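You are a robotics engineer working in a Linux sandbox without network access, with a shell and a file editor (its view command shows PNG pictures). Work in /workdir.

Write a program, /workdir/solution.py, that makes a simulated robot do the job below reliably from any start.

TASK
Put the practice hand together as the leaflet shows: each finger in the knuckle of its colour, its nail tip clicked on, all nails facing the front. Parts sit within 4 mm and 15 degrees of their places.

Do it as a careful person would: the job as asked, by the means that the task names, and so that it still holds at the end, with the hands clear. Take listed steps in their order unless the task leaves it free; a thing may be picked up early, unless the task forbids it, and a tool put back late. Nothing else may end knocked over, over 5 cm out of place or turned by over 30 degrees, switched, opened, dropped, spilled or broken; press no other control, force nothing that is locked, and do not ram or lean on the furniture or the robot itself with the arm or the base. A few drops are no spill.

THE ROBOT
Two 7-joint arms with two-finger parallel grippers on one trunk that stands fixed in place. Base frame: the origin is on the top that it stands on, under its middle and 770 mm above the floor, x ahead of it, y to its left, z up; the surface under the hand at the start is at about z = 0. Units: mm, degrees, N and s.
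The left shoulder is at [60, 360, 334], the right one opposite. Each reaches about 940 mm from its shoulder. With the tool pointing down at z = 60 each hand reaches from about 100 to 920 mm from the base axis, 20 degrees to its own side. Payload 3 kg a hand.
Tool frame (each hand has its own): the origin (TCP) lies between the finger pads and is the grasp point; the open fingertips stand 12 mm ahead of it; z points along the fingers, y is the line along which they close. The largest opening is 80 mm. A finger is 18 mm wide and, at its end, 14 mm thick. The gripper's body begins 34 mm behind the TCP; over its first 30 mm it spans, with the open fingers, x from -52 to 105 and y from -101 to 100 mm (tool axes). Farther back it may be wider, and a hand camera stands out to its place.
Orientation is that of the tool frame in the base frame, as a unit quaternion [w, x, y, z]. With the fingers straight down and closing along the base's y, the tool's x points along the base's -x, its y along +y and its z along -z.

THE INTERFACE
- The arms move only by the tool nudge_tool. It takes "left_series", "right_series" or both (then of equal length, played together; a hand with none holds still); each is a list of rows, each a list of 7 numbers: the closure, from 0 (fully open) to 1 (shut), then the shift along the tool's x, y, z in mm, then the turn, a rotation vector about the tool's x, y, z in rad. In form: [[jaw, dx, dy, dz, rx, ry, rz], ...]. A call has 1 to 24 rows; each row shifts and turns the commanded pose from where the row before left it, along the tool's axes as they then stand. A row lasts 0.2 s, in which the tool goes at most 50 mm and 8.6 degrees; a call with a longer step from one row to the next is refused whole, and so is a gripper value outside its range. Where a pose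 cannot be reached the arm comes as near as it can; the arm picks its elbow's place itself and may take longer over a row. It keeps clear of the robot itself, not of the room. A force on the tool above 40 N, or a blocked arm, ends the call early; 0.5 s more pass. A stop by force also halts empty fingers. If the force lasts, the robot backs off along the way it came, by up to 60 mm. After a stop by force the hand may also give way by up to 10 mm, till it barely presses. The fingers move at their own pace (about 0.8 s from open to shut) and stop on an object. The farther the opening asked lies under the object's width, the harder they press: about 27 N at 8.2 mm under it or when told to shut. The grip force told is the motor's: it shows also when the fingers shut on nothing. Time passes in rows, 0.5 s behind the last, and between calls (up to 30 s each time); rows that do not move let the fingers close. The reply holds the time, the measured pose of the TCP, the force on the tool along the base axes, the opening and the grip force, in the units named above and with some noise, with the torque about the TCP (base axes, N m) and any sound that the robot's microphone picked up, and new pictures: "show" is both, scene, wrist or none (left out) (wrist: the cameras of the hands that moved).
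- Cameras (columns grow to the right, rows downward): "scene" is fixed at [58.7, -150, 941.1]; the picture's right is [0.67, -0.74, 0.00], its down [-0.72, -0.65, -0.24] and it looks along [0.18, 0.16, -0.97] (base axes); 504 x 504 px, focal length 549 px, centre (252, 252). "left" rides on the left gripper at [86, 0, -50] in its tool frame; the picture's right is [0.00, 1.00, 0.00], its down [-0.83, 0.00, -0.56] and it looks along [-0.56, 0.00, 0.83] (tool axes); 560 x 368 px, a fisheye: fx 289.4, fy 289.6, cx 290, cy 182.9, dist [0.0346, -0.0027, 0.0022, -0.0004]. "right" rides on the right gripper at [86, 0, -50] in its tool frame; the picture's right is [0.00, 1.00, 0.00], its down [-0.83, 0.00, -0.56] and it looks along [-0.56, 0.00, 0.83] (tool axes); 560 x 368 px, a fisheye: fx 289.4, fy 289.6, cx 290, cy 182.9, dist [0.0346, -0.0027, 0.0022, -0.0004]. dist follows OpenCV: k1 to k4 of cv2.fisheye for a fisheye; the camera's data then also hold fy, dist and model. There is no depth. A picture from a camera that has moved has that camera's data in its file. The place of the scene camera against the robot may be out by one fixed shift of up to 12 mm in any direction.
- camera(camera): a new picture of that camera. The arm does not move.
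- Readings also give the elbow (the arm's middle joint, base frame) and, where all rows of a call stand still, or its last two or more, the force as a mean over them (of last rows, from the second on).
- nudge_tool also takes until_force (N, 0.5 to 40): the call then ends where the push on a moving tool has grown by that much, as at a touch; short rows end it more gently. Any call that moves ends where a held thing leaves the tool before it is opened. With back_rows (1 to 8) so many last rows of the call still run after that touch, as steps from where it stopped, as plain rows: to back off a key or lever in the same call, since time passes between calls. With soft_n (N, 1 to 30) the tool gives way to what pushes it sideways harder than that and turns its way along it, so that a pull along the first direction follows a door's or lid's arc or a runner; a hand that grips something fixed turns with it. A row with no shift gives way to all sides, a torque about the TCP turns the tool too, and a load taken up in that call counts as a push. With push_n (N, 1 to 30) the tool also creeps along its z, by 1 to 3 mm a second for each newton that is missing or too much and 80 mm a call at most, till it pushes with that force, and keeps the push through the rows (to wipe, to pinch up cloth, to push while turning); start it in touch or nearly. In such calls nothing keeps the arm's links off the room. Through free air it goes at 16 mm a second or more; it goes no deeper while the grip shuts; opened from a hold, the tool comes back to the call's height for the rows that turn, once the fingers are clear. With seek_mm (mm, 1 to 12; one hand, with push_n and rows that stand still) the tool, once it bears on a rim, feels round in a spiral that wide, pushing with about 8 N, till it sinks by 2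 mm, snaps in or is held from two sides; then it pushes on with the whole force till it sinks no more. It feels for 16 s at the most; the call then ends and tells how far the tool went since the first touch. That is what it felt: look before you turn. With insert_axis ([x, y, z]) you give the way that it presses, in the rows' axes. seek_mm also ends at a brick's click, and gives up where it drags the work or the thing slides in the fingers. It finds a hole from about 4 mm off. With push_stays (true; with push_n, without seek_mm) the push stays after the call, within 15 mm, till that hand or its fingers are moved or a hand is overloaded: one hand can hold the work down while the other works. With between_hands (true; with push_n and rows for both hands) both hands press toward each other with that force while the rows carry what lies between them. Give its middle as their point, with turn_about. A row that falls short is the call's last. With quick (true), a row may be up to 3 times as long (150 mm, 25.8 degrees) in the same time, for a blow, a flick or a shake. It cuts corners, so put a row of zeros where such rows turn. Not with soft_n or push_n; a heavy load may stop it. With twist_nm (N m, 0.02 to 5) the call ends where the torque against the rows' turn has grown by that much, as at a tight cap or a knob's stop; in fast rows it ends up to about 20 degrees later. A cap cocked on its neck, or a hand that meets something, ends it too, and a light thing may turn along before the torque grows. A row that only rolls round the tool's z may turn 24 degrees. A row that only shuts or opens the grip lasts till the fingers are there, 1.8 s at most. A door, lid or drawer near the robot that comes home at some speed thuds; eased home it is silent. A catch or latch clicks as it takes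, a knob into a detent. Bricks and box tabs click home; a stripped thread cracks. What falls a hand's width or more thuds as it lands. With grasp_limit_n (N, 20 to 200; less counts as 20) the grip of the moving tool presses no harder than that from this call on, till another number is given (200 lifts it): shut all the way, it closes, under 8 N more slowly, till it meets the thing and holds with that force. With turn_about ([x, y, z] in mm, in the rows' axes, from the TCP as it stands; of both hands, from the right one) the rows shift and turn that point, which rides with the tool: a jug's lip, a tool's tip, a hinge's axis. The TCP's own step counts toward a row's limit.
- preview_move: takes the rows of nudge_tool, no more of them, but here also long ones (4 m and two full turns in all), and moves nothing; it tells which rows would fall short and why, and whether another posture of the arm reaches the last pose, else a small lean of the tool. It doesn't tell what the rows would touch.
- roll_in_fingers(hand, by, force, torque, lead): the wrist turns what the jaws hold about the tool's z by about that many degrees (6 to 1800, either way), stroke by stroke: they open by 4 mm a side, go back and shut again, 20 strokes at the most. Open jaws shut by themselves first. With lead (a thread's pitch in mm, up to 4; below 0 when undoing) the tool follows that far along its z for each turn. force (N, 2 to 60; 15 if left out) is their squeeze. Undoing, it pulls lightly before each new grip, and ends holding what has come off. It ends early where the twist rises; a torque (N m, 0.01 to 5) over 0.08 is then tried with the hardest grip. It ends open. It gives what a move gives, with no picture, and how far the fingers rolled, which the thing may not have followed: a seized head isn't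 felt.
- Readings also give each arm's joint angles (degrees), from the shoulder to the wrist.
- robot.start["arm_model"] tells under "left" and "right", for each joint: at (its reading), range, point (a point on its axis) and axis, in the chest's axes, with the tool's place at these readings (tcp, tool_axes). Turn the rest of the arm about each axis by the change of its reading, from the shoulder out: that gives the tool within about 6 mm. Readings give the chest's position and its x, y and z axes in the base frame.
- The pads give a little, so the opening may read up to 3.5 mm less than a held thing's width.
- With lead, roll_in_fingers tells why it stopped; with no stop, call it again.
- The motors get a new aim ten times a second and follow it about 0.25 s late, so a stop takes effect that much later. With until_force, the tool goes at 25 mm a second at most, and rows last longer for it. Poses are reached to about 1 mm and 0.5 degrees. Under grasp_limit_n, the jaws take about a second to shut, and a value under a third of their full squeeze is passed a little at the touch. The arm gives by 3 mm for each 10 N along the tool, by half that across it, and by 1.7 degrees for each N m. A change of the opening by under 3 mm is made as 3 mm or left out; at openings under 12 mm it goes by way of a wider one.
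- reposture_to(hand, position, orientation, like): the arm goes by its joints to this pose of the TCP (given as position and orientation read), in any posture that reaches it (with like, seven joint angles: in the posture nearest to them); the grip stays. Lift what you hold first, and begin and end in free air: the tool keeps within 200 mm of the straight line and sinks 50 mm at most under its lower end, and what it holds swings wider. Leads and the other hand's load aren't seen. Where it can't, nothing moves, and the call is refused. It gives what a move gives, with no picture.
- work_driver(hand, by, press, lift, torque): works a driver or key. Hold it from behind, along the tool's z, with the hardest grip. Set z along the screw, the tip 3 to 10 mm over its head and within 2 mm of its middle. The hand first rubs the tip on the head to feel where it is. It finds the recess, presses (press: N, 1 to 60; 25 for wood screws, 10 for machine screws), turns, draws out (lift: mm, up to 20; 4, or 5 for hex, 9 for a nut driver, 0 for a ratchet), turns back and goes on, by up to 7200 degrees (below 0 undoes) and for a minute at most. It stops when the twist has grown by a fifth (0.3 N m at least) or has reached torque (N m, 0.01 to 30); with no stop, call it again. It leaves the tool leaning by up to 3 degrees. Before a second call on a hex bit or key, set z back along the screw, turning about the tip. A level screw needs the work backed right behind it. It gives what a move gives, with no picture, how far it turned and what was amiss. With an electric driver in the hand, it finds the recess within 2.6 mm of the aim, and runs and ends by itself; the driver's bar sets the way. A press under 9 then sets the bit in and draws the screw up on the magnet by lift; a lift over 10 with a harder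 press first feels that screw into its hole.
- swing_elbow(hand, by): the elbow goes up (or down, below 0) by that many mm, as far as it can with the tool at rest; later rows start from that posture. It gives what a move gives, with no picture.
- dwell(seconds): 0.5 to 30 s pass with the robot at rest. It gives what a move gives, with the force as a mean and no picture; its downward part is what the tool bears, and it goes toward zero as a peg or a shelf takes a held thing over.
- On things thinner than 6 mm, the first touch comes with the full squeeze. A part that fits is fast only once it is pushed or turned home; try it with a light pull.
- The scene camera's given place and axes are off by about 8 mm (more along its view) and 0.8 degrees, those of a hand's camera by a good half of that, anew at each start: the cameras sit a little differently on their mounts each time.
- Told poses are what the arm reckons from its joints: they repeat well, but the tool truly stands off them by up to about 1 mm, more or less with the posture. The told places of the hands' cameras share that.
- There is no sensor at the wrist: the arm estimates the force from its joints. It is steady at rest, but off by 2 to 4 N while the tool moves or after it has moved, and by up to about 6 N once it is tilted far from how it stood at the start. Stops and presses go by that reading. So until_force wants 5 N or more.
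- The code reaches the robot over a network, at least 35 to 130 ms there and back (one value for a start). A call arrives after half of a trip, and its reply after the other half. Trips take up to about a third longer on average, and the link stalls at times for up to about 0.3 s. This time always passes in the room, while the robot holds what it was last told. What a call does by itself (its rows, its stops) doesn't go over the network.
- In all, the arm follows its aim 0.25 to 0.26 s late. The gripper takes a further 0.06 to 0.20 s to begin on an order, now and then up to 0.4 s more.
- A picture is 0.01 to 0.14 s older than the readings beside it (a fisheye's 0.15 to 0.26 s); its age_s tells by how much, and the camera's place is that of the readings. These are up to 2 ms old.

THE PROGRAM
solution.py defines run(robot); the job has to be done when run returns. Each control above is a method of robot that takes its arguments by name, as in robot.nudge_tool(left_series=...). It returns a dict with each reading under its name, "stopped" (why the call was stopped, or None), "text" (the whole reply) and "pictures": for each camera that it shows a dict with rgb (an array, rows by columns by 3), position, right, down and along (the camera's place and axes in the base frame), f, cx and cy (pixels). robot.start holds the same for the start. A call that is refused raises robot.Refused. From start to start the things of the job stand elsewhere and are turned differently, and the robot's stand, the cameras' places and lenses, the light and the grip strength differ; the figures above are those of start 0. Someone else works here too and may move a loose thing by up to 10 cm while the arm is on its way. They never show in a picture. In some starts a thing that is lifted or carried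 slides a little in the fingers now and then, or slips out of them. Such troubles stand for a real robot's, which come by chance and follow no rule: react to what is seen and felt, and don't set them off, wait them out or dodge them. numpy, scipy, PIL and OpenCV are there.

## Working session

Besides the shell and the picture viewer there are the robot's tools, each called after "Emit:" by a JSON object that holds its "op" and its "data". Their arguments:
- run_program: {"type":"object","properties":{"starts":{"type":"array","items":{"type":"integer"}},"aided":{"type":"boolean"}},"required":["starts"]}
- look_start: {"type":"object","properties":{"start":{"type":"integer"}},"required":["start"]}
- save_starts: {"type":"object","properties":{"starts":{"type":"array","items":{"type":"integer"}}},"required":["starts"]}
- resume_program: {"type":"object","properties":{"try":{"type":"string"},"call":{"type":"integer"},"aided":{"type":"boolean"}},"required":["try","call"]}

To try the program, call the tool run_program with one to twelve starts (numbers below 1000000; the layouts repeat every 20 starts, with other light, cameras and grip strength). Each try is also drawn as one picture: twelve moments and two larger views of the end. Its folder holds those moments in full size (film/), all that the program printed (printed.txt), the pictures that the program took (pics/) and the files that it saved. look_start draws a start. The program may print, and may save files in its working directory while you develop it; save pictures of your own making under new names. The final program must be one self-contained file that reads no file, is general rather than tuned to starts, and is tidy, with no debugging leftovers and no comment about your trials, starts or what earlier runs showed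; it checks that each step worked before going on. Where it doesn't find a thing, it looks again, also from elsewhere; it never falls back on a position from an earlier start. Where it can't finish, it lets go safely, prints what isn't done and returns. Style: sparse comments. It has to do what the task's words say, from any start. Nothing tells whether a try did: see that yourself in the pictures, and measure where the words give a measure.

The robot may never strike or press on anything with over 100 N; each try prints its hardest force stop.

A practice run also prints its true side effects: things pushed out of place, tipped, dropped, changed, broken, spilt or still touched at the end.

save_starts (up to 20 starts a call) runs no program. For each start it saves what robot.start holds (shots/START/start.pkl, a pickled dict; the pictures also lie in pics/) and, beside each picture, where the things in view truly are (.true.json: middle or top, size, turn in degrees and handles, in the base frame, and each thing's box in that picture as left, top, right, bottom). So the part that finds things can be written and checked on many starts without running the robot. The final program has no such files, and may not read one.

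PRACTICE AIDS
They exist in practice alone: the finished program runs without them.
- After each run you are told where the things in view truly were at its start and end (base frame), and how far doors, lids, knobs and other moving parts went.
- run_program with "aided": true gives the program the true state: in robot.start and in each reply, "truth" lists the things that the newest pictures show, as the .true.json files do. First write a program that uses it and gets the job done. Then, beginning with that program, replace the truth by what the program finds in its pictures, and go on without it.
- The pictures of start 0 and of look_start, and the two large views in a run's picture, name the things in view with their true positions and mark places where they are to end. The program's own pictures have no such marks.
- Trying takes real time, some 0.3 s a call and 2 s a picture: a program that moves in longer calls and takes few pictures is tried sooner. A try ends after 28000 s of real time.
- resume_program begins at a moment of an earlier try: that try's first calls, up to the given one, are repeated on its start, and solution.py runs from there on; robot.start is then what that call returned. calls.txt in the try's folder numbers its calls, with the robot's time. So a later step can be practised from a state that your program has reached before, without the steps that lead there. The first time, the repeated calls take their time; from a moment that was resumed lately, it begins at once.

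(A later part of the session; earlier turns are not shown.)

```bash
cd /workdir/dev; cat final.py; python3 final.py; cd ..; wc -l solution.py; cat src/a_math.py src/b_shapes.py
```

```text
"""src/ -> tidy solution.py (debug lines stripped) and a check for unused names."""
import ast, glob, re, sys, collections
src = '\n\n\n'.join(open(f).read().strip('\n') for f in sorted(glob.glob('/workdir/src/*.py'))) + '\n'
out = []
for line in src.split('\n'):
    s = line.strip()
    if s.startswith('dbg(') or s.startswith('_before =') or s.startswith('self._force ='):
        continue
    out.append(line.replace('_met = ', '') if s.startswith('_met = ') else line)
src = '\n'.join(out)
tree = ast.parse(src)
loads = collections.Counter()
for n in ast.walk(tree):
    if isinstance(n, ast.Name) and isinstance(n.ctx, ast.Load): loads[n.id] += 1
    if isinstance(n, ast.Attribute) and isinstance(n.ctx, ast.Load): loads['.' + n.attr] += 1
for n in ast.walk(tree):
    if isinstance(n, (ast.FunctionDef, ast.ClassDef)) and not n.name.startswith('__') and n.name != 'run':
        if not loads[n.name] and not loads['.' + n.name]: print('unused def', n.name)
    if isinstance(n, ast.Attribute) and isinstance(n.ctx, ast.Store) and not loads['.' + n.attr]: print('unused attr', n.attr, n.lineno)
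    if isinstance(n, (ast.Import, ast.ImportFrom)):
        for a in n.names:
            if not loads[a.asname or a.name]: print('unused import', a.name)
    if isinstance(n, ast.FunctionDef):
        l = {m.id for m in ast.walk(n) if isinstance(m, ast.Name) and isinstance(m.ctx, ast.Load)}
        st = {m.id for m in ast.walk(n) if isinstance(m, ast.Name) and isinstance(m.ctx, ast.Store)} | {a.arg for a in n.args.args}
        for v in st - l - {'_', 'self'}: print('unused local', n.name, v)
for n in tree.body:
    if isinstance(n, ast.Assign):
        for m in ast.walk(n):
            if isinstance(m, ast.Name) and isinstance(m.ctx, ast.Store) and not loads[m.id]: print('unused global', m.id)
for i, line in enumerate(src.split('\n'), 1):
    if len(line) > 120: print('long', i, len(line))
    if 'dbg' in line or line != line.rstrip(): print('dirty', i, line)
open(sys.argv[1] if len(sys.argv) > 1 else '/workdir/solution.py', 'w').write(src)
print(len(src.split('\n')), 'lines')
1937 lines
1936 solution.py
import copy
import functools
import itertools
from collections import namedtuple

import cv2
import numpy as np
from scipy.linalg import block_diag
from scipy.spatial import ConvexHull, cKDTree
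from scipy.spatial.transform import Rotation

X, Y, Z = np.eye(3)


def unit(v):
    v = np.asarray(v, float)
    return v / np.linalg.norm(v, axis=-1, keepdims=True)


def norm(v):
    return float(np.linalg.norm(v))


def rotation(vector):
    return cv2.Rodrigues(np.asarray(vector, float))[0]


def turns(axis, angles):
    k = np.cross(np.eye(3), axis)
    return np.eye(3) + np.sin(angles)[:, None, None] * k + (1 - np.cos(angles))[:, None, None] * (k @ k)


class Pose:
    """A rigid transform; `a @ b` chains two, `a(points)` moves points."""

    def __init__(self, p=(0, 0, 0), R=np.eye(3)):
        self.p, self.R = np.array(p, float), np.array(R, float)

    def __matmul__(self, other):
        return Pose(self.R @ other.p + self.p, self.R @ other.R)

    def __call__(self, points):
        return np.asarray(points, float) @ self.R.T + self.p

    @property
    def inv(self):
        return Pose(-self.R.T @ self.p, self.R.T)

    @property
    def rotvec(self):
        return Rotation.from_matrix(self.R).as_rotvec()

    @property
    def angle(self):
        return np.degrees(np.arccos(np.clip((np.trace(self.R) - 1) / 2, -1, 1)))

    def nudged(self, step):
        return self @ Pose(step[:3], rotation(step[3:]))

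    def step_to(self, other):
        d = self.inv @ other
        return np.r_[d.p, d.rotvec]


def shift(x=0, y=0, z=0):
    return Pose((x, y, z))


def turn(axis, degrees):
    return Pose(R=rotation(np.radians(degrees) * axis))


def spin_to(pose, model):
    """The degrees that a pose has to spin about its own z to be as near to the model as it can."""
    R = pose.R.T @ model.R
    return np.degrees(np.arctan2(R[1, 0] - R[0, 1], R[0, 0] + R[1, 1]))


def tilt(a, b):
    """The degrees between the z axes of two poses."""
    return np.degrees(np.arccos(np.clip(a.R[:, 2] @ b.R[:, 2], -1, 1)))


def spun_like(pose, model):
    return pose @ turn(Z, spin_to(pose, model))


# Shapes. A part's z runs from its foot to its top and its nail faces -y.

WOOD, SKIN, WHITE, DARK, RED, YELLOW, GREEN, BLUE, PURPLE, OTHER = range(10)
Digit = namedtuple("Digit", "name colour radius length tip_radius knuckle_radius x z fan")
DIGITS = [
    Digit("middle", GREEN, 9.2, 57.0, 8.75, 10.35, -11.0, 131.0, 0),
    Digit("ring", BLUE, 8.8, 51.0, 8.35, 9.95, 14.0, 128.0, 6),
    Digit("index", YELLOW, 9.0, 47.0, 8.6, 10.2, -35.8, 127.0, -8),
    Digit("little", PURPLE, 8.2, 35.0, 7.8, 9.4, 38.0, 119.0, 14),
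    Digit("thumb", RED, 10.1, 25.0, 9.5, 11.3, -63.6, 90.0, -33),
]
ROOT_PEG, TOP_PEG, TIP_BODY, HAND_BASE = 13.9, 8.1, 27.3, 14.0
PINS = np.array([(-55, 29.5, 12), (0, 29.5, 12), (55, 29.5, 12), (-28.2, -35.5, 12), (28.2, -35.5, 12)])
SIDES = unit([v for v in itertools.product(range(-3, 4), repeat=3) if max(map(abs, v)) == 3])


def box(x, y, z):
    return np.array(list(itertools.product(x, y, z)), float)


def lathe(profile, sides=24):
    a = np.arange(sides) * 2 * np.pi / sides
    grow = 2 / (1 + np.cos(np.pi / sides))
    return np.array([(grow * r * np.cos(b), grow * r * np.sin(b), z) for z, r in profile for b in a])


def end_face(label, z, place=Pose()):
    return Piece(label, place(box((-99, 99), (-99, 99), (z - 0.01, z + 0.01))))


def bounding_sphere(points):
    centre = (points.max(0) + points.min(0)) / 2
    return centre, np.linalg.norm(points - centre, axis=1).max()


def keyed(radius, heights):
    """A prism with a flat at the back: the shape of pegs and sockets."""
    return np.array([(radius * np.cos(a), radius * np.sin(a), z)
                     for a in np.radians(range(150, 391, 40)) for z in heights])


class Piece:
    """A convex solid of one material. Marks are solids that paint the surface within them."""

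    def __init__(self, label, corners, marks=(), exact=True, faceted=False):
        self.hull = ConvexHull(corners)
        self.label, self.marks, self.exact, self.faceted = label, marks, exact, faceted
        self.corners = self.hull.points[self.hull.vertices]
        planes = self.hull.equations
        self.planes = planes[np.unique(planes.round(4), axis=0, return_index=True)[1]].astype(np.float32)
        self.centre, self.radius = bounding_sphere(self.corners)

    def gap(self, points):
        return (points.astype(np.float32) @ self.planes[:, :3].T + self.planes[:, 3]).max(1)

    def paint(self, points):
        """For each point the number of the mark on it, 0 for none."""
        found = np.zeros(len(points), int)
        for number, mark in enumerate(self.marks, 1):
            found[mark.gap(points) < 0] = number
        return found

    def patch(self, points):
        """For each point the number of the facet or mark that it lies on."""
        return (points @ self.planes[:, :3].T + self.planes[:, 3]).argmax(1) if self.faceted else self.paint(points)

    def hit(self, origin, rays):
        """The distance along each ray to the piece, inf for a miss."""
        distance = np.full(len(rays), np.inf)
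        c = self.centre - origin
        near = np.flatnonzero(c @ c - (rays @ c) ** 2 < self.radius ** 2)
        inside = -(self.planes[:, :3] @ origin + self.planes[:, 3]).astype(np.float32)
        if len(near) and (inside < 0).any():
            inverse = self.planes[:, :3] / (inside[:, None] + 1e-9) @ rays[near].astype(np.float32).T
            enter, leave = inverse[inside < 0].min(0), inverse[inside >= 0].max(0)
            ok = (enter > 0) & (enter > leave)
            distance[near[ok]] = 1 / enter[ok]
        return distance

    def sample(self, spacing):
        """Points spread evenly over the surface, with their normals and labels."""
        tri = self.hull.points[self.hull.simplices]
        area = np.linalg.norm(np.cross(tri[:, 1] - tri[:, 0], tri[:, 2] - tri[:, 0]), axis=1) / 2
        k = np.arange(int(area.sum() / spacing ** 2)) + 0.5
        face = np.searchsorted(np.cumsum(area), k * spacing ** 2)
        u, v = np.sqrt(k * 0.7548777 % 1), k * 0.5698403 % 1
        points = np.einsum("nk,nkj->nj", np.c_[1 - u, u * v, u - u * v], tri[face])
        labels = np.array([piece.label for piece in (self, *self.marks)])
        return points, self.hull.equations[face, :3], labels[self.paint(points)]


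class Shape:
    def __init__(self, pieces, spacing):
        self.pieces, self.spacing = pieces, spacing
        self.corners = np.vstack([p.corners for p in pieces])
        self.centre, self.radius = bounding_sphere(self.corners)
        points, normals, labels = map(np.concatenate, zip(*(p.sample(spacing) for p in pieces)))
        order = cKDTree(points, leafsize=1).indices  # so that every n-th point is an even sample, too
        outside = order[self.gap(points + 0.1 * normals)[order] > 0]
        self.points, self.normals, self.labels = points[outside], normals[outside], labels[outside]
        self.probes = np.vstack([self.points] + [p.corners[::1 + len(p.corners) // 40] for p in pieces])

    def gap(self, points):
        return np.min([p.gap(points) for p in self.pieces], axis=0)

    def tree(self):
        return cKDTree(self.probes)

    def shown(self):
        """The area that each surface point shows from each of the SIDES."""
        areas = []
        for side in SIDES:
            eye = self.centre + (150 + 2 * self.radius) * side
            rays, distance = unit(self.points - eye), np.linalg.norm(self.points - eye, axis=1)
            seen = np.min([p.hit(eye, rays) for p in self.pieces], axis=0) > distance - 0.5
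            areas.append(seen * np.maximum(0, -(rays * self.normals).sum(1)) * self.spacing ** 2)
        return np.array(areas, np.float32)


class Thing:
    def __init__(self, name, shape, pose=None):
        self.name, self.shape, self.pose = name, shape, pose

    def at(self, pose):
        other = copy.copy(self)
        other.pose = pose
        return other

    def portion(self, first, end):
        return Thing(self.name, Shape(self.shape.pieces[first:end], 4), self.pose)

    @property
    def centre(self):
        return self.pose(self.shape.centre)

    @property
    def lowest(self):
        return self.pose(self.shape.corners)[:, 2].min()

    def gap(self, other, limit=40.0):
        """The free distance to another thing, as far as it is under the limit."""
        if norm(self.centre - other.centre) > self.shape.radius + other.shape.radius + limit:
            return limit
        for a, b in ((self, other), (other, self)):
            points = (a.pose.inv @ b.pose)(b.shape.probes)
            low, high = a.shape.corners.min(0) - limit, a.shape.corners.max(0) + limit
            points = points[((points > low) & (points < high)).all(1)]
            if len(points):
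                limit = min(limit, float(a.shape.gap(points).min()))
        return limit


class Part(Thing):
    """A finger or a nail tip."""

    def __init__(self, digit, is_tip):
        shape = tip_shape(digit) if is_tip else finger_shape(digit)
        super().__init__(digit.name + (" nail tip" if is_tip else " finger"), shape)
        self.digit, self.is_tip = digit, is_tip
        self.radius = digit.tip_radius if is_tip else digit.radius
        self.length = TIP_BODY if is_tip else digit.length
        self.deep_hold, self.top_hold = 17 if is_tip else digit.length - 6, max(24.5, self.length - 4)
        self.travel = TOP_PEG if is_tip else ROOT_PEG
        self.seat = knuckle(digit) @ shift(z=digit.length if is_tip else 0)
        self.seated = False

    @property
    def standing(self):
        return self.pose.R[2, 2] > 0.7


def knuckle(digit):
    return shift(digit.x, 0, digit.z) @ turn(Y, digit.fan)


def finger_shape(digit):
    r, length = digit.radius, digit.length
    body = lathe([(0, r - 1), (1, r + 0.2), (0.55 * length, r + 0.4), (length - 1.1, r - 0.4), (length, r - 1.5)])
    return Shape([
        Piece(SKIN, body),
        Piece(digit.colour, lathe([(1.4, r + 0.32), (5.3, r + 0.32)])),
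        Piece(WHITE, keyed(4.45, (length, length + TOP_PEG)), faceted=True),
        Piece(WHITE, keyed(5.8, (-ROOT_PEG, 0)), faceted=True),
    ], 2.5)


def tip_shape(digit):
    r, k = digit.tip_radius, digit.tip_radius / 8.5
    sections = [(9, 3.7, 0.7, -0.1), (11, 6.85, 0.9, 2), (18, 7.6, 0.9, 3.1), (26, 7.4, 0.9, 3),
                (33, 5.55, 0.8, 1.4), (36.3, 2.85, 0.5, 0.7), (38.2, 0.8, 0.1, 0.2)]
    nail = [(half * k * s, -r - ridge + (ridge + edge * k) * s * s, z)
            for z, half, ridge, edge in sections for s in np.linspace(-1, 1, 7)]
    body = lathe([(0, r + 0.15), (14, r + 0.26), (22, r - 0.47 * k), (TIP_BODY, r - 3.3 * k)])
    hole = Piece(DARK, keyed(4.7, (-1, 0.1)))
    return Shape([Piece(SKIN, body, [hole, end_face(SKIN, TIP_BODY)]), Piece(digit.colour, nail)], 2.5)


def hand_shape():
    def palm(rings):
        return Piece(SKIN, np.vstack([lathe([(z, 1)]) * (a, b, 1) for z, a, b in rings]), exact=False)

    foot = np.vstack([box((-74.7, 74.7), (-54.7, 54.7), (1.2, 12.8)),
                      box((-73.5, 73.5), (-53.5, 53.5), (0, HAND_BASE))])
    pieces = [Piece(DARK, foot),
              palm([(HAND_BASE, 31, 20), (36, 30, 18)]),
              palm([(36, 30, 18), (62, 44, 17), (88, 47, 15), (98, 44, 13)])]
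    for digit in DIGITS:
        place, r = knuckle(digit), digit.knuckle_radius
        hole = Piece(DARK, place(keyed(5.92, (-0.1, 1))))
        pieces.append(Piece(SKIN, place(lathe([(-32, r), (-8, r)])), exact=False))
        pieces.append(Piece(SKIN, place(lathe([(-8, r), (0, r)])), [end_face(SKIN, 0, place), hole]))
        pieces.append(Piece(digit.colour, place(lathe([(-4.75, r + 0.18), (-0.85, r + 0.18)]))))
    return Shape(pieces, 4)


def plate_shape(height):
    return Shape([Piece(DARK, box((-85, 85), (-65, 65), (0, height)), [end_face(DARK, height)])], 8)


def pins_shape():
    return Shape([Piece(DARK, pin + lathe([(0, 4.3), (5, 4.3)], 8)) for pin in PINS], 3)


def leaflet_shape():
    side = [(0, 0), (134, 265), (193, 0)]
    dark_print = Piece(DARK, box((42, 182), (0, 60), (13, 108)))
    return Shape([Piece(OTHER, [(x, y, z) for x in (-210, 210) for y, z in side], [dark_print])], 15)


@functools.lru_cache(None)
def gripper_shape(opening):
    half = opening / 2
    pieces = [Piece(OTHER, np.vstack([box((-x, x), (-y, y), (z,)) for x, y, z in
                                    ((14, 98, -33), (25, 103, -70), (32, 103, -112))])),
              Piece(OTHER, box((-53, -25), (-19, 19), (-86, -44)))]
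    camera = [(73, -59), (90, -46), (112, -74), (93, -90), (25, -102), (25, -85)]
    pieces.append(Piece(OTHER, [(x, y, z) for x, z in camera for y in (-15, 15)]))
    for s in (-1, 1):
        pieces.append(Piece(OTHER, box((-9.5, 9.5), (s * half, s * (half + 14.5)), (-8.5, 11.5))))
        pieces.append(Piece(OTHER, np.vstack([box((-10, 10), (s * (half + 8), s * (half + 16)), (-7,)),
                                            box((-12, 12), (s * (half + 13), s * (half + 29)), (-34, -24))])))
    return Shape(pieces, 8)
```

```bash
cd /workdir; cat src/e_room.py src/g_survey.py
```

```text
# The room: what stands where, and safe ways through it.

Route = namedtuple("Route", "cost arm q poses last_q")
REST = np.radians([30, -28, -50, 106, 0, 85, -30])
LINK_ROOM, TOOL_ROOM = 25, 10
FREE_SPACE = np.array([770, 700, 900])
MAST = np.array([(5, 0, 50, 70), (40, 0, 120, 35)] + [(12 - 0.18 * z, 0, z, 25) for z in range(130, 900, 30)])


def joint_steps(a, b, size):
    return np.linspace(a, b, 2 + int(np.abs((b - a) * (1, 1, 1, 1, 0.6, 0.6, 0.4)).max() / size))[1:]


class Room:
    def __init__(self, robot):
        self.setbacks = 0
        self.arms = [Arm(robot, "left"), Arm(robot, "right")]
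        self.hand = Thing("practice hand", hand_shape())
        self.block = Thing("finger block", plate_shape(20))
        self.board = Thing("nail tip board", plate_shape(12))
        self.pins = Thing("pins", pins_shape())
        self.leaflet = Thing("leaflet", leaflet_shape())
        self.bases = [self.hand, self.block, self.board]
        self.fingers = [Part(digit, False) for digit in DIGITS]
        self.tips = [Part(digit, True) for digit in DIGITS]
        self.parts = self.fingers + self.tips
        self.unseen = {thing: Thing(thing.name, Shape([Piece(OTHER, box(x, y, (0, 265)))], 40), Pose())
                       for thing, x, y in ((self.hand, (190, 420), (-170, 170)),
                                           (self.leaflet, (420, 800), (-420, 420)))}
        self.columns = [Thing("arm", Shape([Piece(OTHER, lathe([(0, 85), (40, 75), (330, 68)]))], 40),
                              shift(*arm.chain.shoulder[:2])) for arm in self.arms]
        self.random = np.random.default_rng(0)

    def other(self, arm):
        return self.arms[arm is self.arms[0]]

    def whim(self):
        """A random cost that grows with the setbacks, so that a plan that failed is not chosen again and again."""
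        return self.setbacks / 2 * self.random.random()

    def things(self, *but):
        """All that is known to stand in the room."""
        names = [t.name for t in (*but, *(arm.load for arm in self.arms)) if t]
        return [t for t in (*self.bases, self.leaflet, *self.parts) if t.pose and t.name not in names]

    def obstacles(self, *but):
        """The known things, and the spaces where tall things that are not found yet may stand."""
        spaces = [space for t, space in self.unseen.items() if t.pose is None and t not in but]
        return self.things(*but) + spaces + ([self.pins] if self.pins.pose and self.board not in but else [])

    def floor(self, point):
        """The height of the table or the base under a point."""
        feet = [(base.shape.pieces[0], base.pose.inv([(*point[:2], 6)])) for base in self.bases]
        return max([0] + [foot.corners[:, 2].max() for foot, below in feet if foot.gap(below)[0] < 0])

    def clearance(self, part):
        return part.lowest - self.floor(part.centre)

    def room_gap(self, tools, things, limit=40.0):
        """The free distance from grippers and parts to the table and the things."""
        for tool in tools:
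            limit = min(limit, tool.lowest)
            for thing in things:
                limit = thing.gap(tool, limit) if limit > 0 else limit
        return limit

    def arm_gap(self, arm, q, other_q):
        """How much more room than it needs an arm in a posture has to the robot itself and the tall things."""
        other = self.other(arm)
        mine, theirs = arm.chain.spheres(q), other.chain.spheres(other_q)
        moving, radii = mine[TRUNK_LINKS:], LINK_RADII[TRUNK_LINKS:]
        balls = np.vstack([np.c_[theirs, LINK_RADII], MAST])
        seated = [np.r_[part.centre, part.shape.radius] for part in self.parts if part.seated and part.pose]
        avoided = np.vstack([balls + (0, 0, 0, LINK_ROOM - TOOL_ROOM), *seated])
        gaps = [(np.linalg.norm(moving[:, None] - avoided[:, :3], axis=2) - radii[:, None] - avoided[:, 3]).min()]
        own = np.linalg.norm(mine[FOREARM:, None] - mine[:TRUNK_LINKS], axis=2) - LINK_RADII[:TRUNK_LINKS]
        gaps.append((own.min(1) - LINK_RADII[FOREARM:]).min() - LINK_ROOM + TOOL_ROOM)
        balls = np.vstack([balls, np.c_[mine, LINK_RADII][:TRUNK_LINKS + 2]])
        gripper = arm.gripper(arm.chain.pose(q), 40)
        gaps.append((gripper.shape.tree.query(gripper.pose.inv(balls[:, :3]))[0] - balls[:, 3]).min())
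        reach = np.vstack([np.abs(moving) + radii[:, None], np.abs(gripper.pose(gripper.shape.corners))])
        gaps += [(FREE_SPACE - reach).min(), (moving[:, 2] - radii).min(), gripper.pose.p[0] - 80]
        tall = self.obstacles(self.block, self.board, *self.parts)
        for thing in [other.gripper(other.chain.pose(other_q), 40), *tall]:
            gaps.append((thing.shape.gap(thing.pose.inv(moving)) - radii).min())
        return min(gaps) - TOOL_ROOM

    def route(self, arm, poses, other_q=REST):
        """The best posture from which the arm can pass through the poses, given the other arm's posture."""
        way = [p for a, b in zip(poses[::-1], poses[-2::-1]) for p in between(a, b, 50, 15)]
        best = None
        for cost, q in arm.chain.postures(poses[-1])[:8]:
            if best and best.cost < cost:
                break
            gap = self.arm_gap(arm, q, other_q)
            path = arm.chain.follow(q, way) if gap > 0 else None
            if path is not None:
                gap = min([gap] + [self.arm_gap(arm, step, other_q) for step in path[::-2]])
                cost += max(0, 1 - gap / 25) + self.whim()
                if gap > 0 and (not best or cost < best.cost):
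                    best = Route(cost, arm, ([q] + path)[-1], poses, q)
        return best

    def raised(self, pose, below, way=Z):
        """The pose moved one way till the gripper, and what hangs below it, clear all that stands on the table."""
        tops = [t.pose(t.shape.corners)[:, 2].max() for t in self.obstacles(self.leaflet)]
        lowest = min(pose(gripper_shape(40).corners)[:, 2].min(), pose((0, 0, below))[2])
        return Pose(pose.p + way / way[2] * max(0, max(tops) + 30 - lowest), pose.R)

    def checker(self, arm, margin, *ends):
        """A test whether postures keep the margin, or as much of it as the arm has now and at the ends."""
        def gaps(q):
            tools = arm.tools(arm.chain.pose(q))
            return np.array([self.arm_gap(arm, q, other.q), self.room_gap(tools, things, margin) - margin])

        other = self.other(arm)
        things = self.obstacles() + other.tools(other.pose)
        least = np.min([(0, 0), *map(gaps, (arm.q, *ends))], axis=0) - 1
        return lambda postures: all((gaps(q) >= least).all() for q in postures)

    def travel(self, route):
        """Brings the arm to the first pose of a route, in the route's posture."""
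        arm, goal = route.arm, route.poses[0]
        path = arm.chain.follow(arm.q, between(arm.aim, goal, 20, 5))
        if path and np.abs(path[-1] - route.q).max() < 0.15 and self.checker(arm, 28, path[-1])(path):
            return arm.go(goal)
        self.rise(arm)
        for _ in range(4):
            way = self.joint_path(arm, route.q)
            steps = [q for a, b in zip(way, way[1:]) for q in joint_steps(a, b, 0.7)]
            if all(arm.swing(q, arm.chain.pose(q)) for q in steps[:-1]) and arm.swing(route.q, goal):
                return
        raise Trouble(f"the {arm.side} arm does not take the posture asked")

    def rise(self, arm):
        """Lifts the tool over all that stands on the table, as far as the arm has room."""
        is_clear = self.checker(arm, 10)
        for pose in between(arm.aim, self.raised(arm.aim, arm.overhang), 30)[::-1]:
            path = arm.chain.follow(arm.q, between(arm.aim, pose))
            if norm(pose.p - arm.aim.p) > 5 and path and is_clear(path):
                return arm.go(pose, settle=0)

    def joint_path(self, arm, goal):
        """Postures from the present one to the goal: the direct way, else the shortest of a few detours."""
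        def joined(a, b):
            return is_clear(joint_steps(a, b, 0.05))

        def shortened(way):
            skip = next(i for i in range(len(way) - 1, 0, -1) if i == 1 or joined(way[0], way[i]))
            return way[:1] + (shortened(way[skip:]) if skip < len(way) - 1 else way[skip:])

        def length(way):
            steps = np.vstack([way[0], *(joint_steps(a, b, 0.1) for a, b in zip(way, way[1:]))])
            return np.linalg.norm(np.diff(np.c_[steps, arm.chain.forward(steps)[0] / 150], axis=0), axis=1).sum()

        for margin in (20, 10):
            is_clear = self.checker(arm, margin, goal)
            if joined(arm.q, goal):
                return [arm.q, goal]
            ways = [shortened(way) for way in itertools.islice(self.detours(arm, goal, joined), 5)]
            if ways:
                return min(ways, key=length)
        raise Trouble(f"the {arm.side} arm finds no clear way")

    def detours(self, arm, goal, joined):
        """Grows ways at random from the present posture and from the goal; yields those that meet."""
        trees = [[arm.q]], [[goal]]
        for attempt in range(400):
            mine, theirs = trees[attempt % 2], trees[1 - attempt % 2]
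            way = mine[self.random.integers(len(mine))]
            if attempt % 6 < 4:
                pose = arm.chain.pose(way[-1])
                pose.p += np.maximum(70 * Z + min(5 * attempt, 80) * self.random.normal(size=3), (-200, -200, 0))
                q = arm.chain.converge(pose, way[-1][None], 12)[0][0]
            else:
                q = np.where(self.random.random(7) < 0.5, way[-1], REST if attempt % 12 > 9 else theirs[0][0])
            if arm.chain.slack(q) > -0.05 and joined(way[-1], q):
                mine.append(way + [q])
                rest = next((rest for rest in [theirs[0], theirs[-1]][:len(theirs)] if joined(q, rest[-1])), None)
                if rest:
                    yield (way + [q] + rest[::-1])[::-1 if attempt % 2 else 1]

    def park(self, arm):
        if np.abs(arm.q - REST).max() > 0.2:
            self.travel(Route(0, arm, REST, [arm.chain.pose(REST)], REST))

    def park_both(self):
        for arm in self.arms:
            try:
                self.park(arm)
            except Trouble as trouble:
                print(trouble)

    def take_over(self, route):
        """Parks the other arm and travels."""
        self.park(self.other(route.arm))
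        self.travel(route)


# Finding out where everything is.

OVERVIEWS = [[(320, 0), (290, 230), (290, -230)], [(400, 130), (400, -130), (240, 0)], [(330, 330), (330, -330)]]
SWEEPS = [*([(x, y) for y in range(-360, 361, 180)] for x in (290, 430, 170)),
          [(x, y) for y in (540, -540) for x in (230, 450)], [(520, 0), (560, 330), (560, -330)]]
MOUNTED = leeway(4, 0.6)
SLIDING = leeway((8, 8, 0.3), (0.1, 0.1, 5))
STEADY = leeway((1.5, 1.5, 0.02), (0.02, 0.02, 0.7), shift(z=110))
WOBBLING = leeway((0.8, 0.8, 0.4), (2, 2, 3), shift(z=-ROOT_PEG / 2))


def is_there(thing, views, others):
    """Tells whether the views show a thing's colours where it should be, or hardly show that place."""
    tests, poses = [(DARK, 100, 0.4)], [thing.pose]
    if isinstance(thing, Part):
        tests = [(SKIN, 100, 0.28), (thing.digit.colour, 20, 0.25)]
        poses = [thing.pose @ spot for spot in around(2)] if thing.is_tip else poses
    hits, areas = coverage(thing.shape, *stacked(poses), [Sight(view, others) for view in views])
    dbg('shares', thing.name, *[((hits[:, label] + trust) / (areas[:, label] + trust)).max() for label, trust, _ in tests])
    passed = [hits[:, label] + trust > least * (areas[:, label] + trust) for label, trust, least in tests]
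    return np.all(passed, axis=0).any()


def close_views(point, views):
    """The views that show a point from near by, nearest first."""
    def shows(view):
        pixel = view.project(point)
        return (np.abs(pixel - view.camera.size / 2) < view.camera.size / 2 - 35).all()

    near = [view for view in views if norm(view.eye.p - point) < 270 and shows(view)]
    return sorted(near, key=lambda view: norm(view.eye.p - point))


class Surveyor(Planner):
    surveyed = False

    def enough(self, met):
        """The share of edges that a fit has to meet: as given at first, less after setbacks."""
        return max(0.33, met - 0.04 * self.setbacks)

    def tour(self, routes):
        views = []
        for route in sorted(routes, key=lambda route: route.arm.side):
            try:
                self.take_over(route)
                views.append(route.arm.look())
            except Trouble as trouble:
                print(trouble)
        return views

    def look_at(self, targets, distance):
        return self.tour([route for target in targets for route in self.viewpoints(np.array(target), distance)])

    def follow_hand(self):
        for part in self.parts:
            if part.seated:
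                part.pose = self.hand.pose @ part.seat

    def survey(self):
        """Finds all things anew; while a part is held, only the large ones."""
        self.park_both()
        self.hand.pose = self.leaflet.pose = None
        views = []
        for places in OVERVIEWS:
            views += self.look_at([(x, y, 0) for x, y in places], 410)
            if self.locate_bases(views):
                break
        else:
            raise Trouble("the hand, the block and the board are not all to be seen")
        free_handed = not any(arm.load for arm in self.arms)
        routes = [route for arm in self.arms for route in self.viewpoints(self.hand.pose((0, 0, 130)), 210, [arm])]
        if free_handed:
            routes += self.viewpoints(self.block.pose((0, 0, 45)), 200)
            routes += self.viewpoints(self.board.pose((0, 0, 25)), 200)
        near = self.tour(routes)
        if not all(is_there(base, near, self.things(base)) for base in self.bases):
            raise Trouble("something was moved while looking")
        views += near
        self.calibrate(views)
        if free_handed:
            self.locate_parts(self.parts, views)
        self.locate_pins()
        self.surveyed = True
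        dbg('survey', self, views)

    def locate_bases(self, views):
        poses = find_bases(self.bases, views)
        dbg('bases', list(poses))
        if len(poses) < len(self.bases):
            return False
        hand, block, board = self.bases
        for base in self.bases:
            base.pose = poses[base.name]
        cameras = {view.camera: MOUNTED for view in views}
        refine_best([{}, {block: board.pose, board: block.pose}], {block: SLIDING, board: SLIDING, **cameras},
                    views, [], (12, 8, 4, 2))
        either_way = polished(hand, *stacked([hand.pose, hand.pose @ turn(Z, 180)]),
                              [Sight(view, []) for view in views], (4, 4, 0, 4, 0))
        dbg('either way', [match.score for match in either_way])
        hand.pose = max(either_way, key=lambda match: match.score).thing.pose
        _met = refine({**dict.fromkeys(self.bases, SLIDING), **cameras}, views, [], (6, 4, 3, 2))
        dbg('bases met', _met)
        self.follow_hand()
        self.leaflet.pose = find_leaflet(self.leaflet, views, self.things(self.leaflet)).get(self.leaflet.name)
        return True

    def calibrate(self, views):
        """Fits the cameras' places on the grippers together with the bases."""
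        free = {**dict.fromkeys(self.bases, SLIDING), **{view.camera: MOUNTED for view in views}}
        others = self.things(*self.bases)
        refine(free, views, others, (10, 6, 4))
        _met = refine({**free, **dict.fromkeys(views, leeway(0.3, 0.06))}, views, others, (3, 2, 2))
        dbg('calibrated', _met, [arm.camera.told.step_to(arm.camera.pose) * (1, 1, 1, 57, 57, 57) for arm in self.arms])
        self.follow_hand()

    def locate_pins(self):
        """The board looks alike both ways round; the tips that stand on its pins tell which way it lies."""
        feet = [tip.pose.p for tip in self.tips if tip.pose and tip.standing]
        for pose in (self.board.pose, self.board.pose @ turn(Z, 180)):
            as_before = self.pins.pose and (self.pins.pose.inv @ pose).angle < 45
            if as_before or feet and cKDTree(feet).query(pose(PINS))[0].min() < 4:
                self.pins.pose = pose
                return

    def locate_parts(self, parts, views):
        """Finds the parts that are not seen in their seats: from near by, and all over the table if need be."""
        missing = [part for part in parts
                   if not (part.seated and is_there(part, close_views(part.centre, views), self.things(part)))]
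        decoys, visited, sweeps = list(self.columns), [], iter(SWEEPS)
        while missing:
            poses = find_parts(missing, views, self.things(*missing) + decoys, self.bases)
            for part in missing:
                part.pose = poses.get(part.name)
            found, targets = [part for part in missing if part.pose], []
            for part in found:
                met = self.confirm(part, views)
                doubtful = met < 0.55 or len(close_views(part.centre, views)) < 2
                if doubtful and all(norm(part.centre - other) > 30 for other in visited):
                    targets.append(part.centre)
                elif met < self.enough(0.45):
                    decoys.append(part.at(poses[part.name]))
                else:
                    part.seated = False
                    missing.remove(part)
            dbg('parts', len(found), len(missing), len(targets))
            if found:
                visited += targets
                views += self.look_at(targets, 190)
            elif places := next(sweeps, None):
                views += self.look_at([(x, y, 0) for x, y in places], 270)
            else:
                break
        for part in missing:
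            if not part.seated:
                part.pose = self.hand.pose @ part.seat @ shift(z=7 * part.is_tip)
                if self.confirm(part, views) < 0.55:
                    part.pose = None
        self.follow_hand()

    def fit_resting(self, part, views):
        """Fits a part that stands upright, leans or lies."""
        floor = self.floor(part.centre) + 0.4
        foot = min((floor, floor + ROOT_PEG * (not part.is_tip)), key=lambda z: abs(z - part.pose.p[2]))
        if tilt(part.pose, Pose()) < 5 and abs(foot - part.pose.p[2]) < 4:
            part.pose = spun_like(shift(*part.pose(part.length * Z)[:2], foot), part.pose)
            return self.fit_part(part, leeway((3, 3, 0.1), (0.15, 0.15, 15)), views)
        if part.standing:
            return self.fit_part(part, leeway((3, 3, 1), (0.7, 0.7, 15)), views)
        up = unit(part.pose.R[2] * (1, 1, 0))
        middle = Pose(part.length / 2 * Z, np.c_[np.cross(up, Z), up, Z])
        return self.fit_part(part, leeway((3, 1, 3), (1.5, 8, 20), middle), views)

    def confirm(self, part, views):
        met = self.fit_resting(part, close_views(part.centre, views)[:3])
        if -3 < self.clearance(part) < 0 and not part.standing:
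            part.pose = shift(z=-self.clearance(part)) @ part.pose
        dbg('confirm', part.name, met, part.centre.round())
        return met

    def fit_part(self, part, spread, views):
        """Fits a part that is roughly known; tells the share of its edges that were met."""
        others = self.things(part)
        if part.is_tip:
            refine({part: spread}, views, others, (6, 4))
            sights = [Sight(view, others) for view in views]
            guesses = [{part: part.pose @ turn(Z, spin)} for spin in {0, nail_spin(part, sights)}]
            return refine_best(guesses, {part: spread}, views, others, (4, 3, 2), lambda: colour_fit(part, sights))
        slant = tilt(part.pose, Pose())
        pieces = 1 if slant < 5 else 2  # an upright finger's ring lies in shade
        body, rest = part.portion(0, pieces), part.portion(pieces, 4)
        for reach in (6, 3, 2):
            refine({body: spread}, views, [*others, rest.at(body.pose)], [reach])
        pegs = part.portion(2, 4 if slant > 72 else 3).at(body.pose)
        part.pose = read_turn(pegs, views, [*others, body], range(0, 360, 20))
        return refine({part: spread + leeway((1, 1, 0.5), (0.5, 0.5, 8))}, views, others, (2, 1.5))

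    def fit_seat(self, part, views):
        """Fits the socket or finger that receives a part; tells the share of edges met and the pose of the seat."""
        known = self.hand.pose
        whole = refine({self.hand: STEADY}, views, self.things(self.hand), (6, 4, 3, 2))
        dbg('base', self.hand, views[-1:], whole, known.step_to(self.hand.pose) * (1, 1, 1, 57, 57, 57))
        places, number = (known, self.hand.pose), DIGITS.index(part.digit)
        if part.is_tip:
            mate, mount = self.fingers[number].at(None), knuckle(part.digit)
            spread, others, reaches = WOBBLING, self.things(mate), (6, 4, 3, 2)
        else:
            mate, mount = self.hand.portion(3 + 3 * number, 6 + 3 * number), Pose()
            spread, reaches = leeway((1, 1, 0.02), 0.02, part.seat), (3, 2, 1.5)
            others = [self.hand.portion(0, 3), *self.things(self.hand)]
        near = refine_best([{mate: place @ mount} for place in places], {mate: spread}, views, others, reaches)
        found = mate.pose @ mount.inv
        root = knuckle(part.digit).p
        self.hand.pose = min(places, key=lambda place: norm(place(root) - found(root)))
        self.follow_hand()
        dbg('socket', near, self.hand.pose is known, (self.hand.pose @ part.seat).step_to(found @ part.seat) * (1, 1, 1, 57, 57, 57))
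        return (whole + near) / 2, found @ part.seat
```

```bash
cd /workdir; cp solution.py dev/final_051.py; grep -n 'open(\|pickle\|dbg\|truth' solution.py; grep -n '#' solution.py | cut -c1-140
```

```text
88:# Shapes. A part's z runs from its foot to its top and its nail faces -y.
185:        order = cKDTree(points, leafsize=1).indices  # so that every n-th point is an even sample, too
334:# Pictures, and fitting shapes to their edges.
339:# Colours as pinkness, warmth and lightness against the table's wood: label, mean, spread.
592:# Searching the pictures for things, by the colours that their shapes would show.
768:# Arms: kinematics and moves.
983:# The room: what stands where, and safe ways through it.
1182:# Planning: where to look from, how to take hold and where to hand over.
1427:# Finding out where everything is.
1607:        pieces = 1 if slant < 5 else 2  # an upright finger's ring lies in shade
1635:# The job.
```

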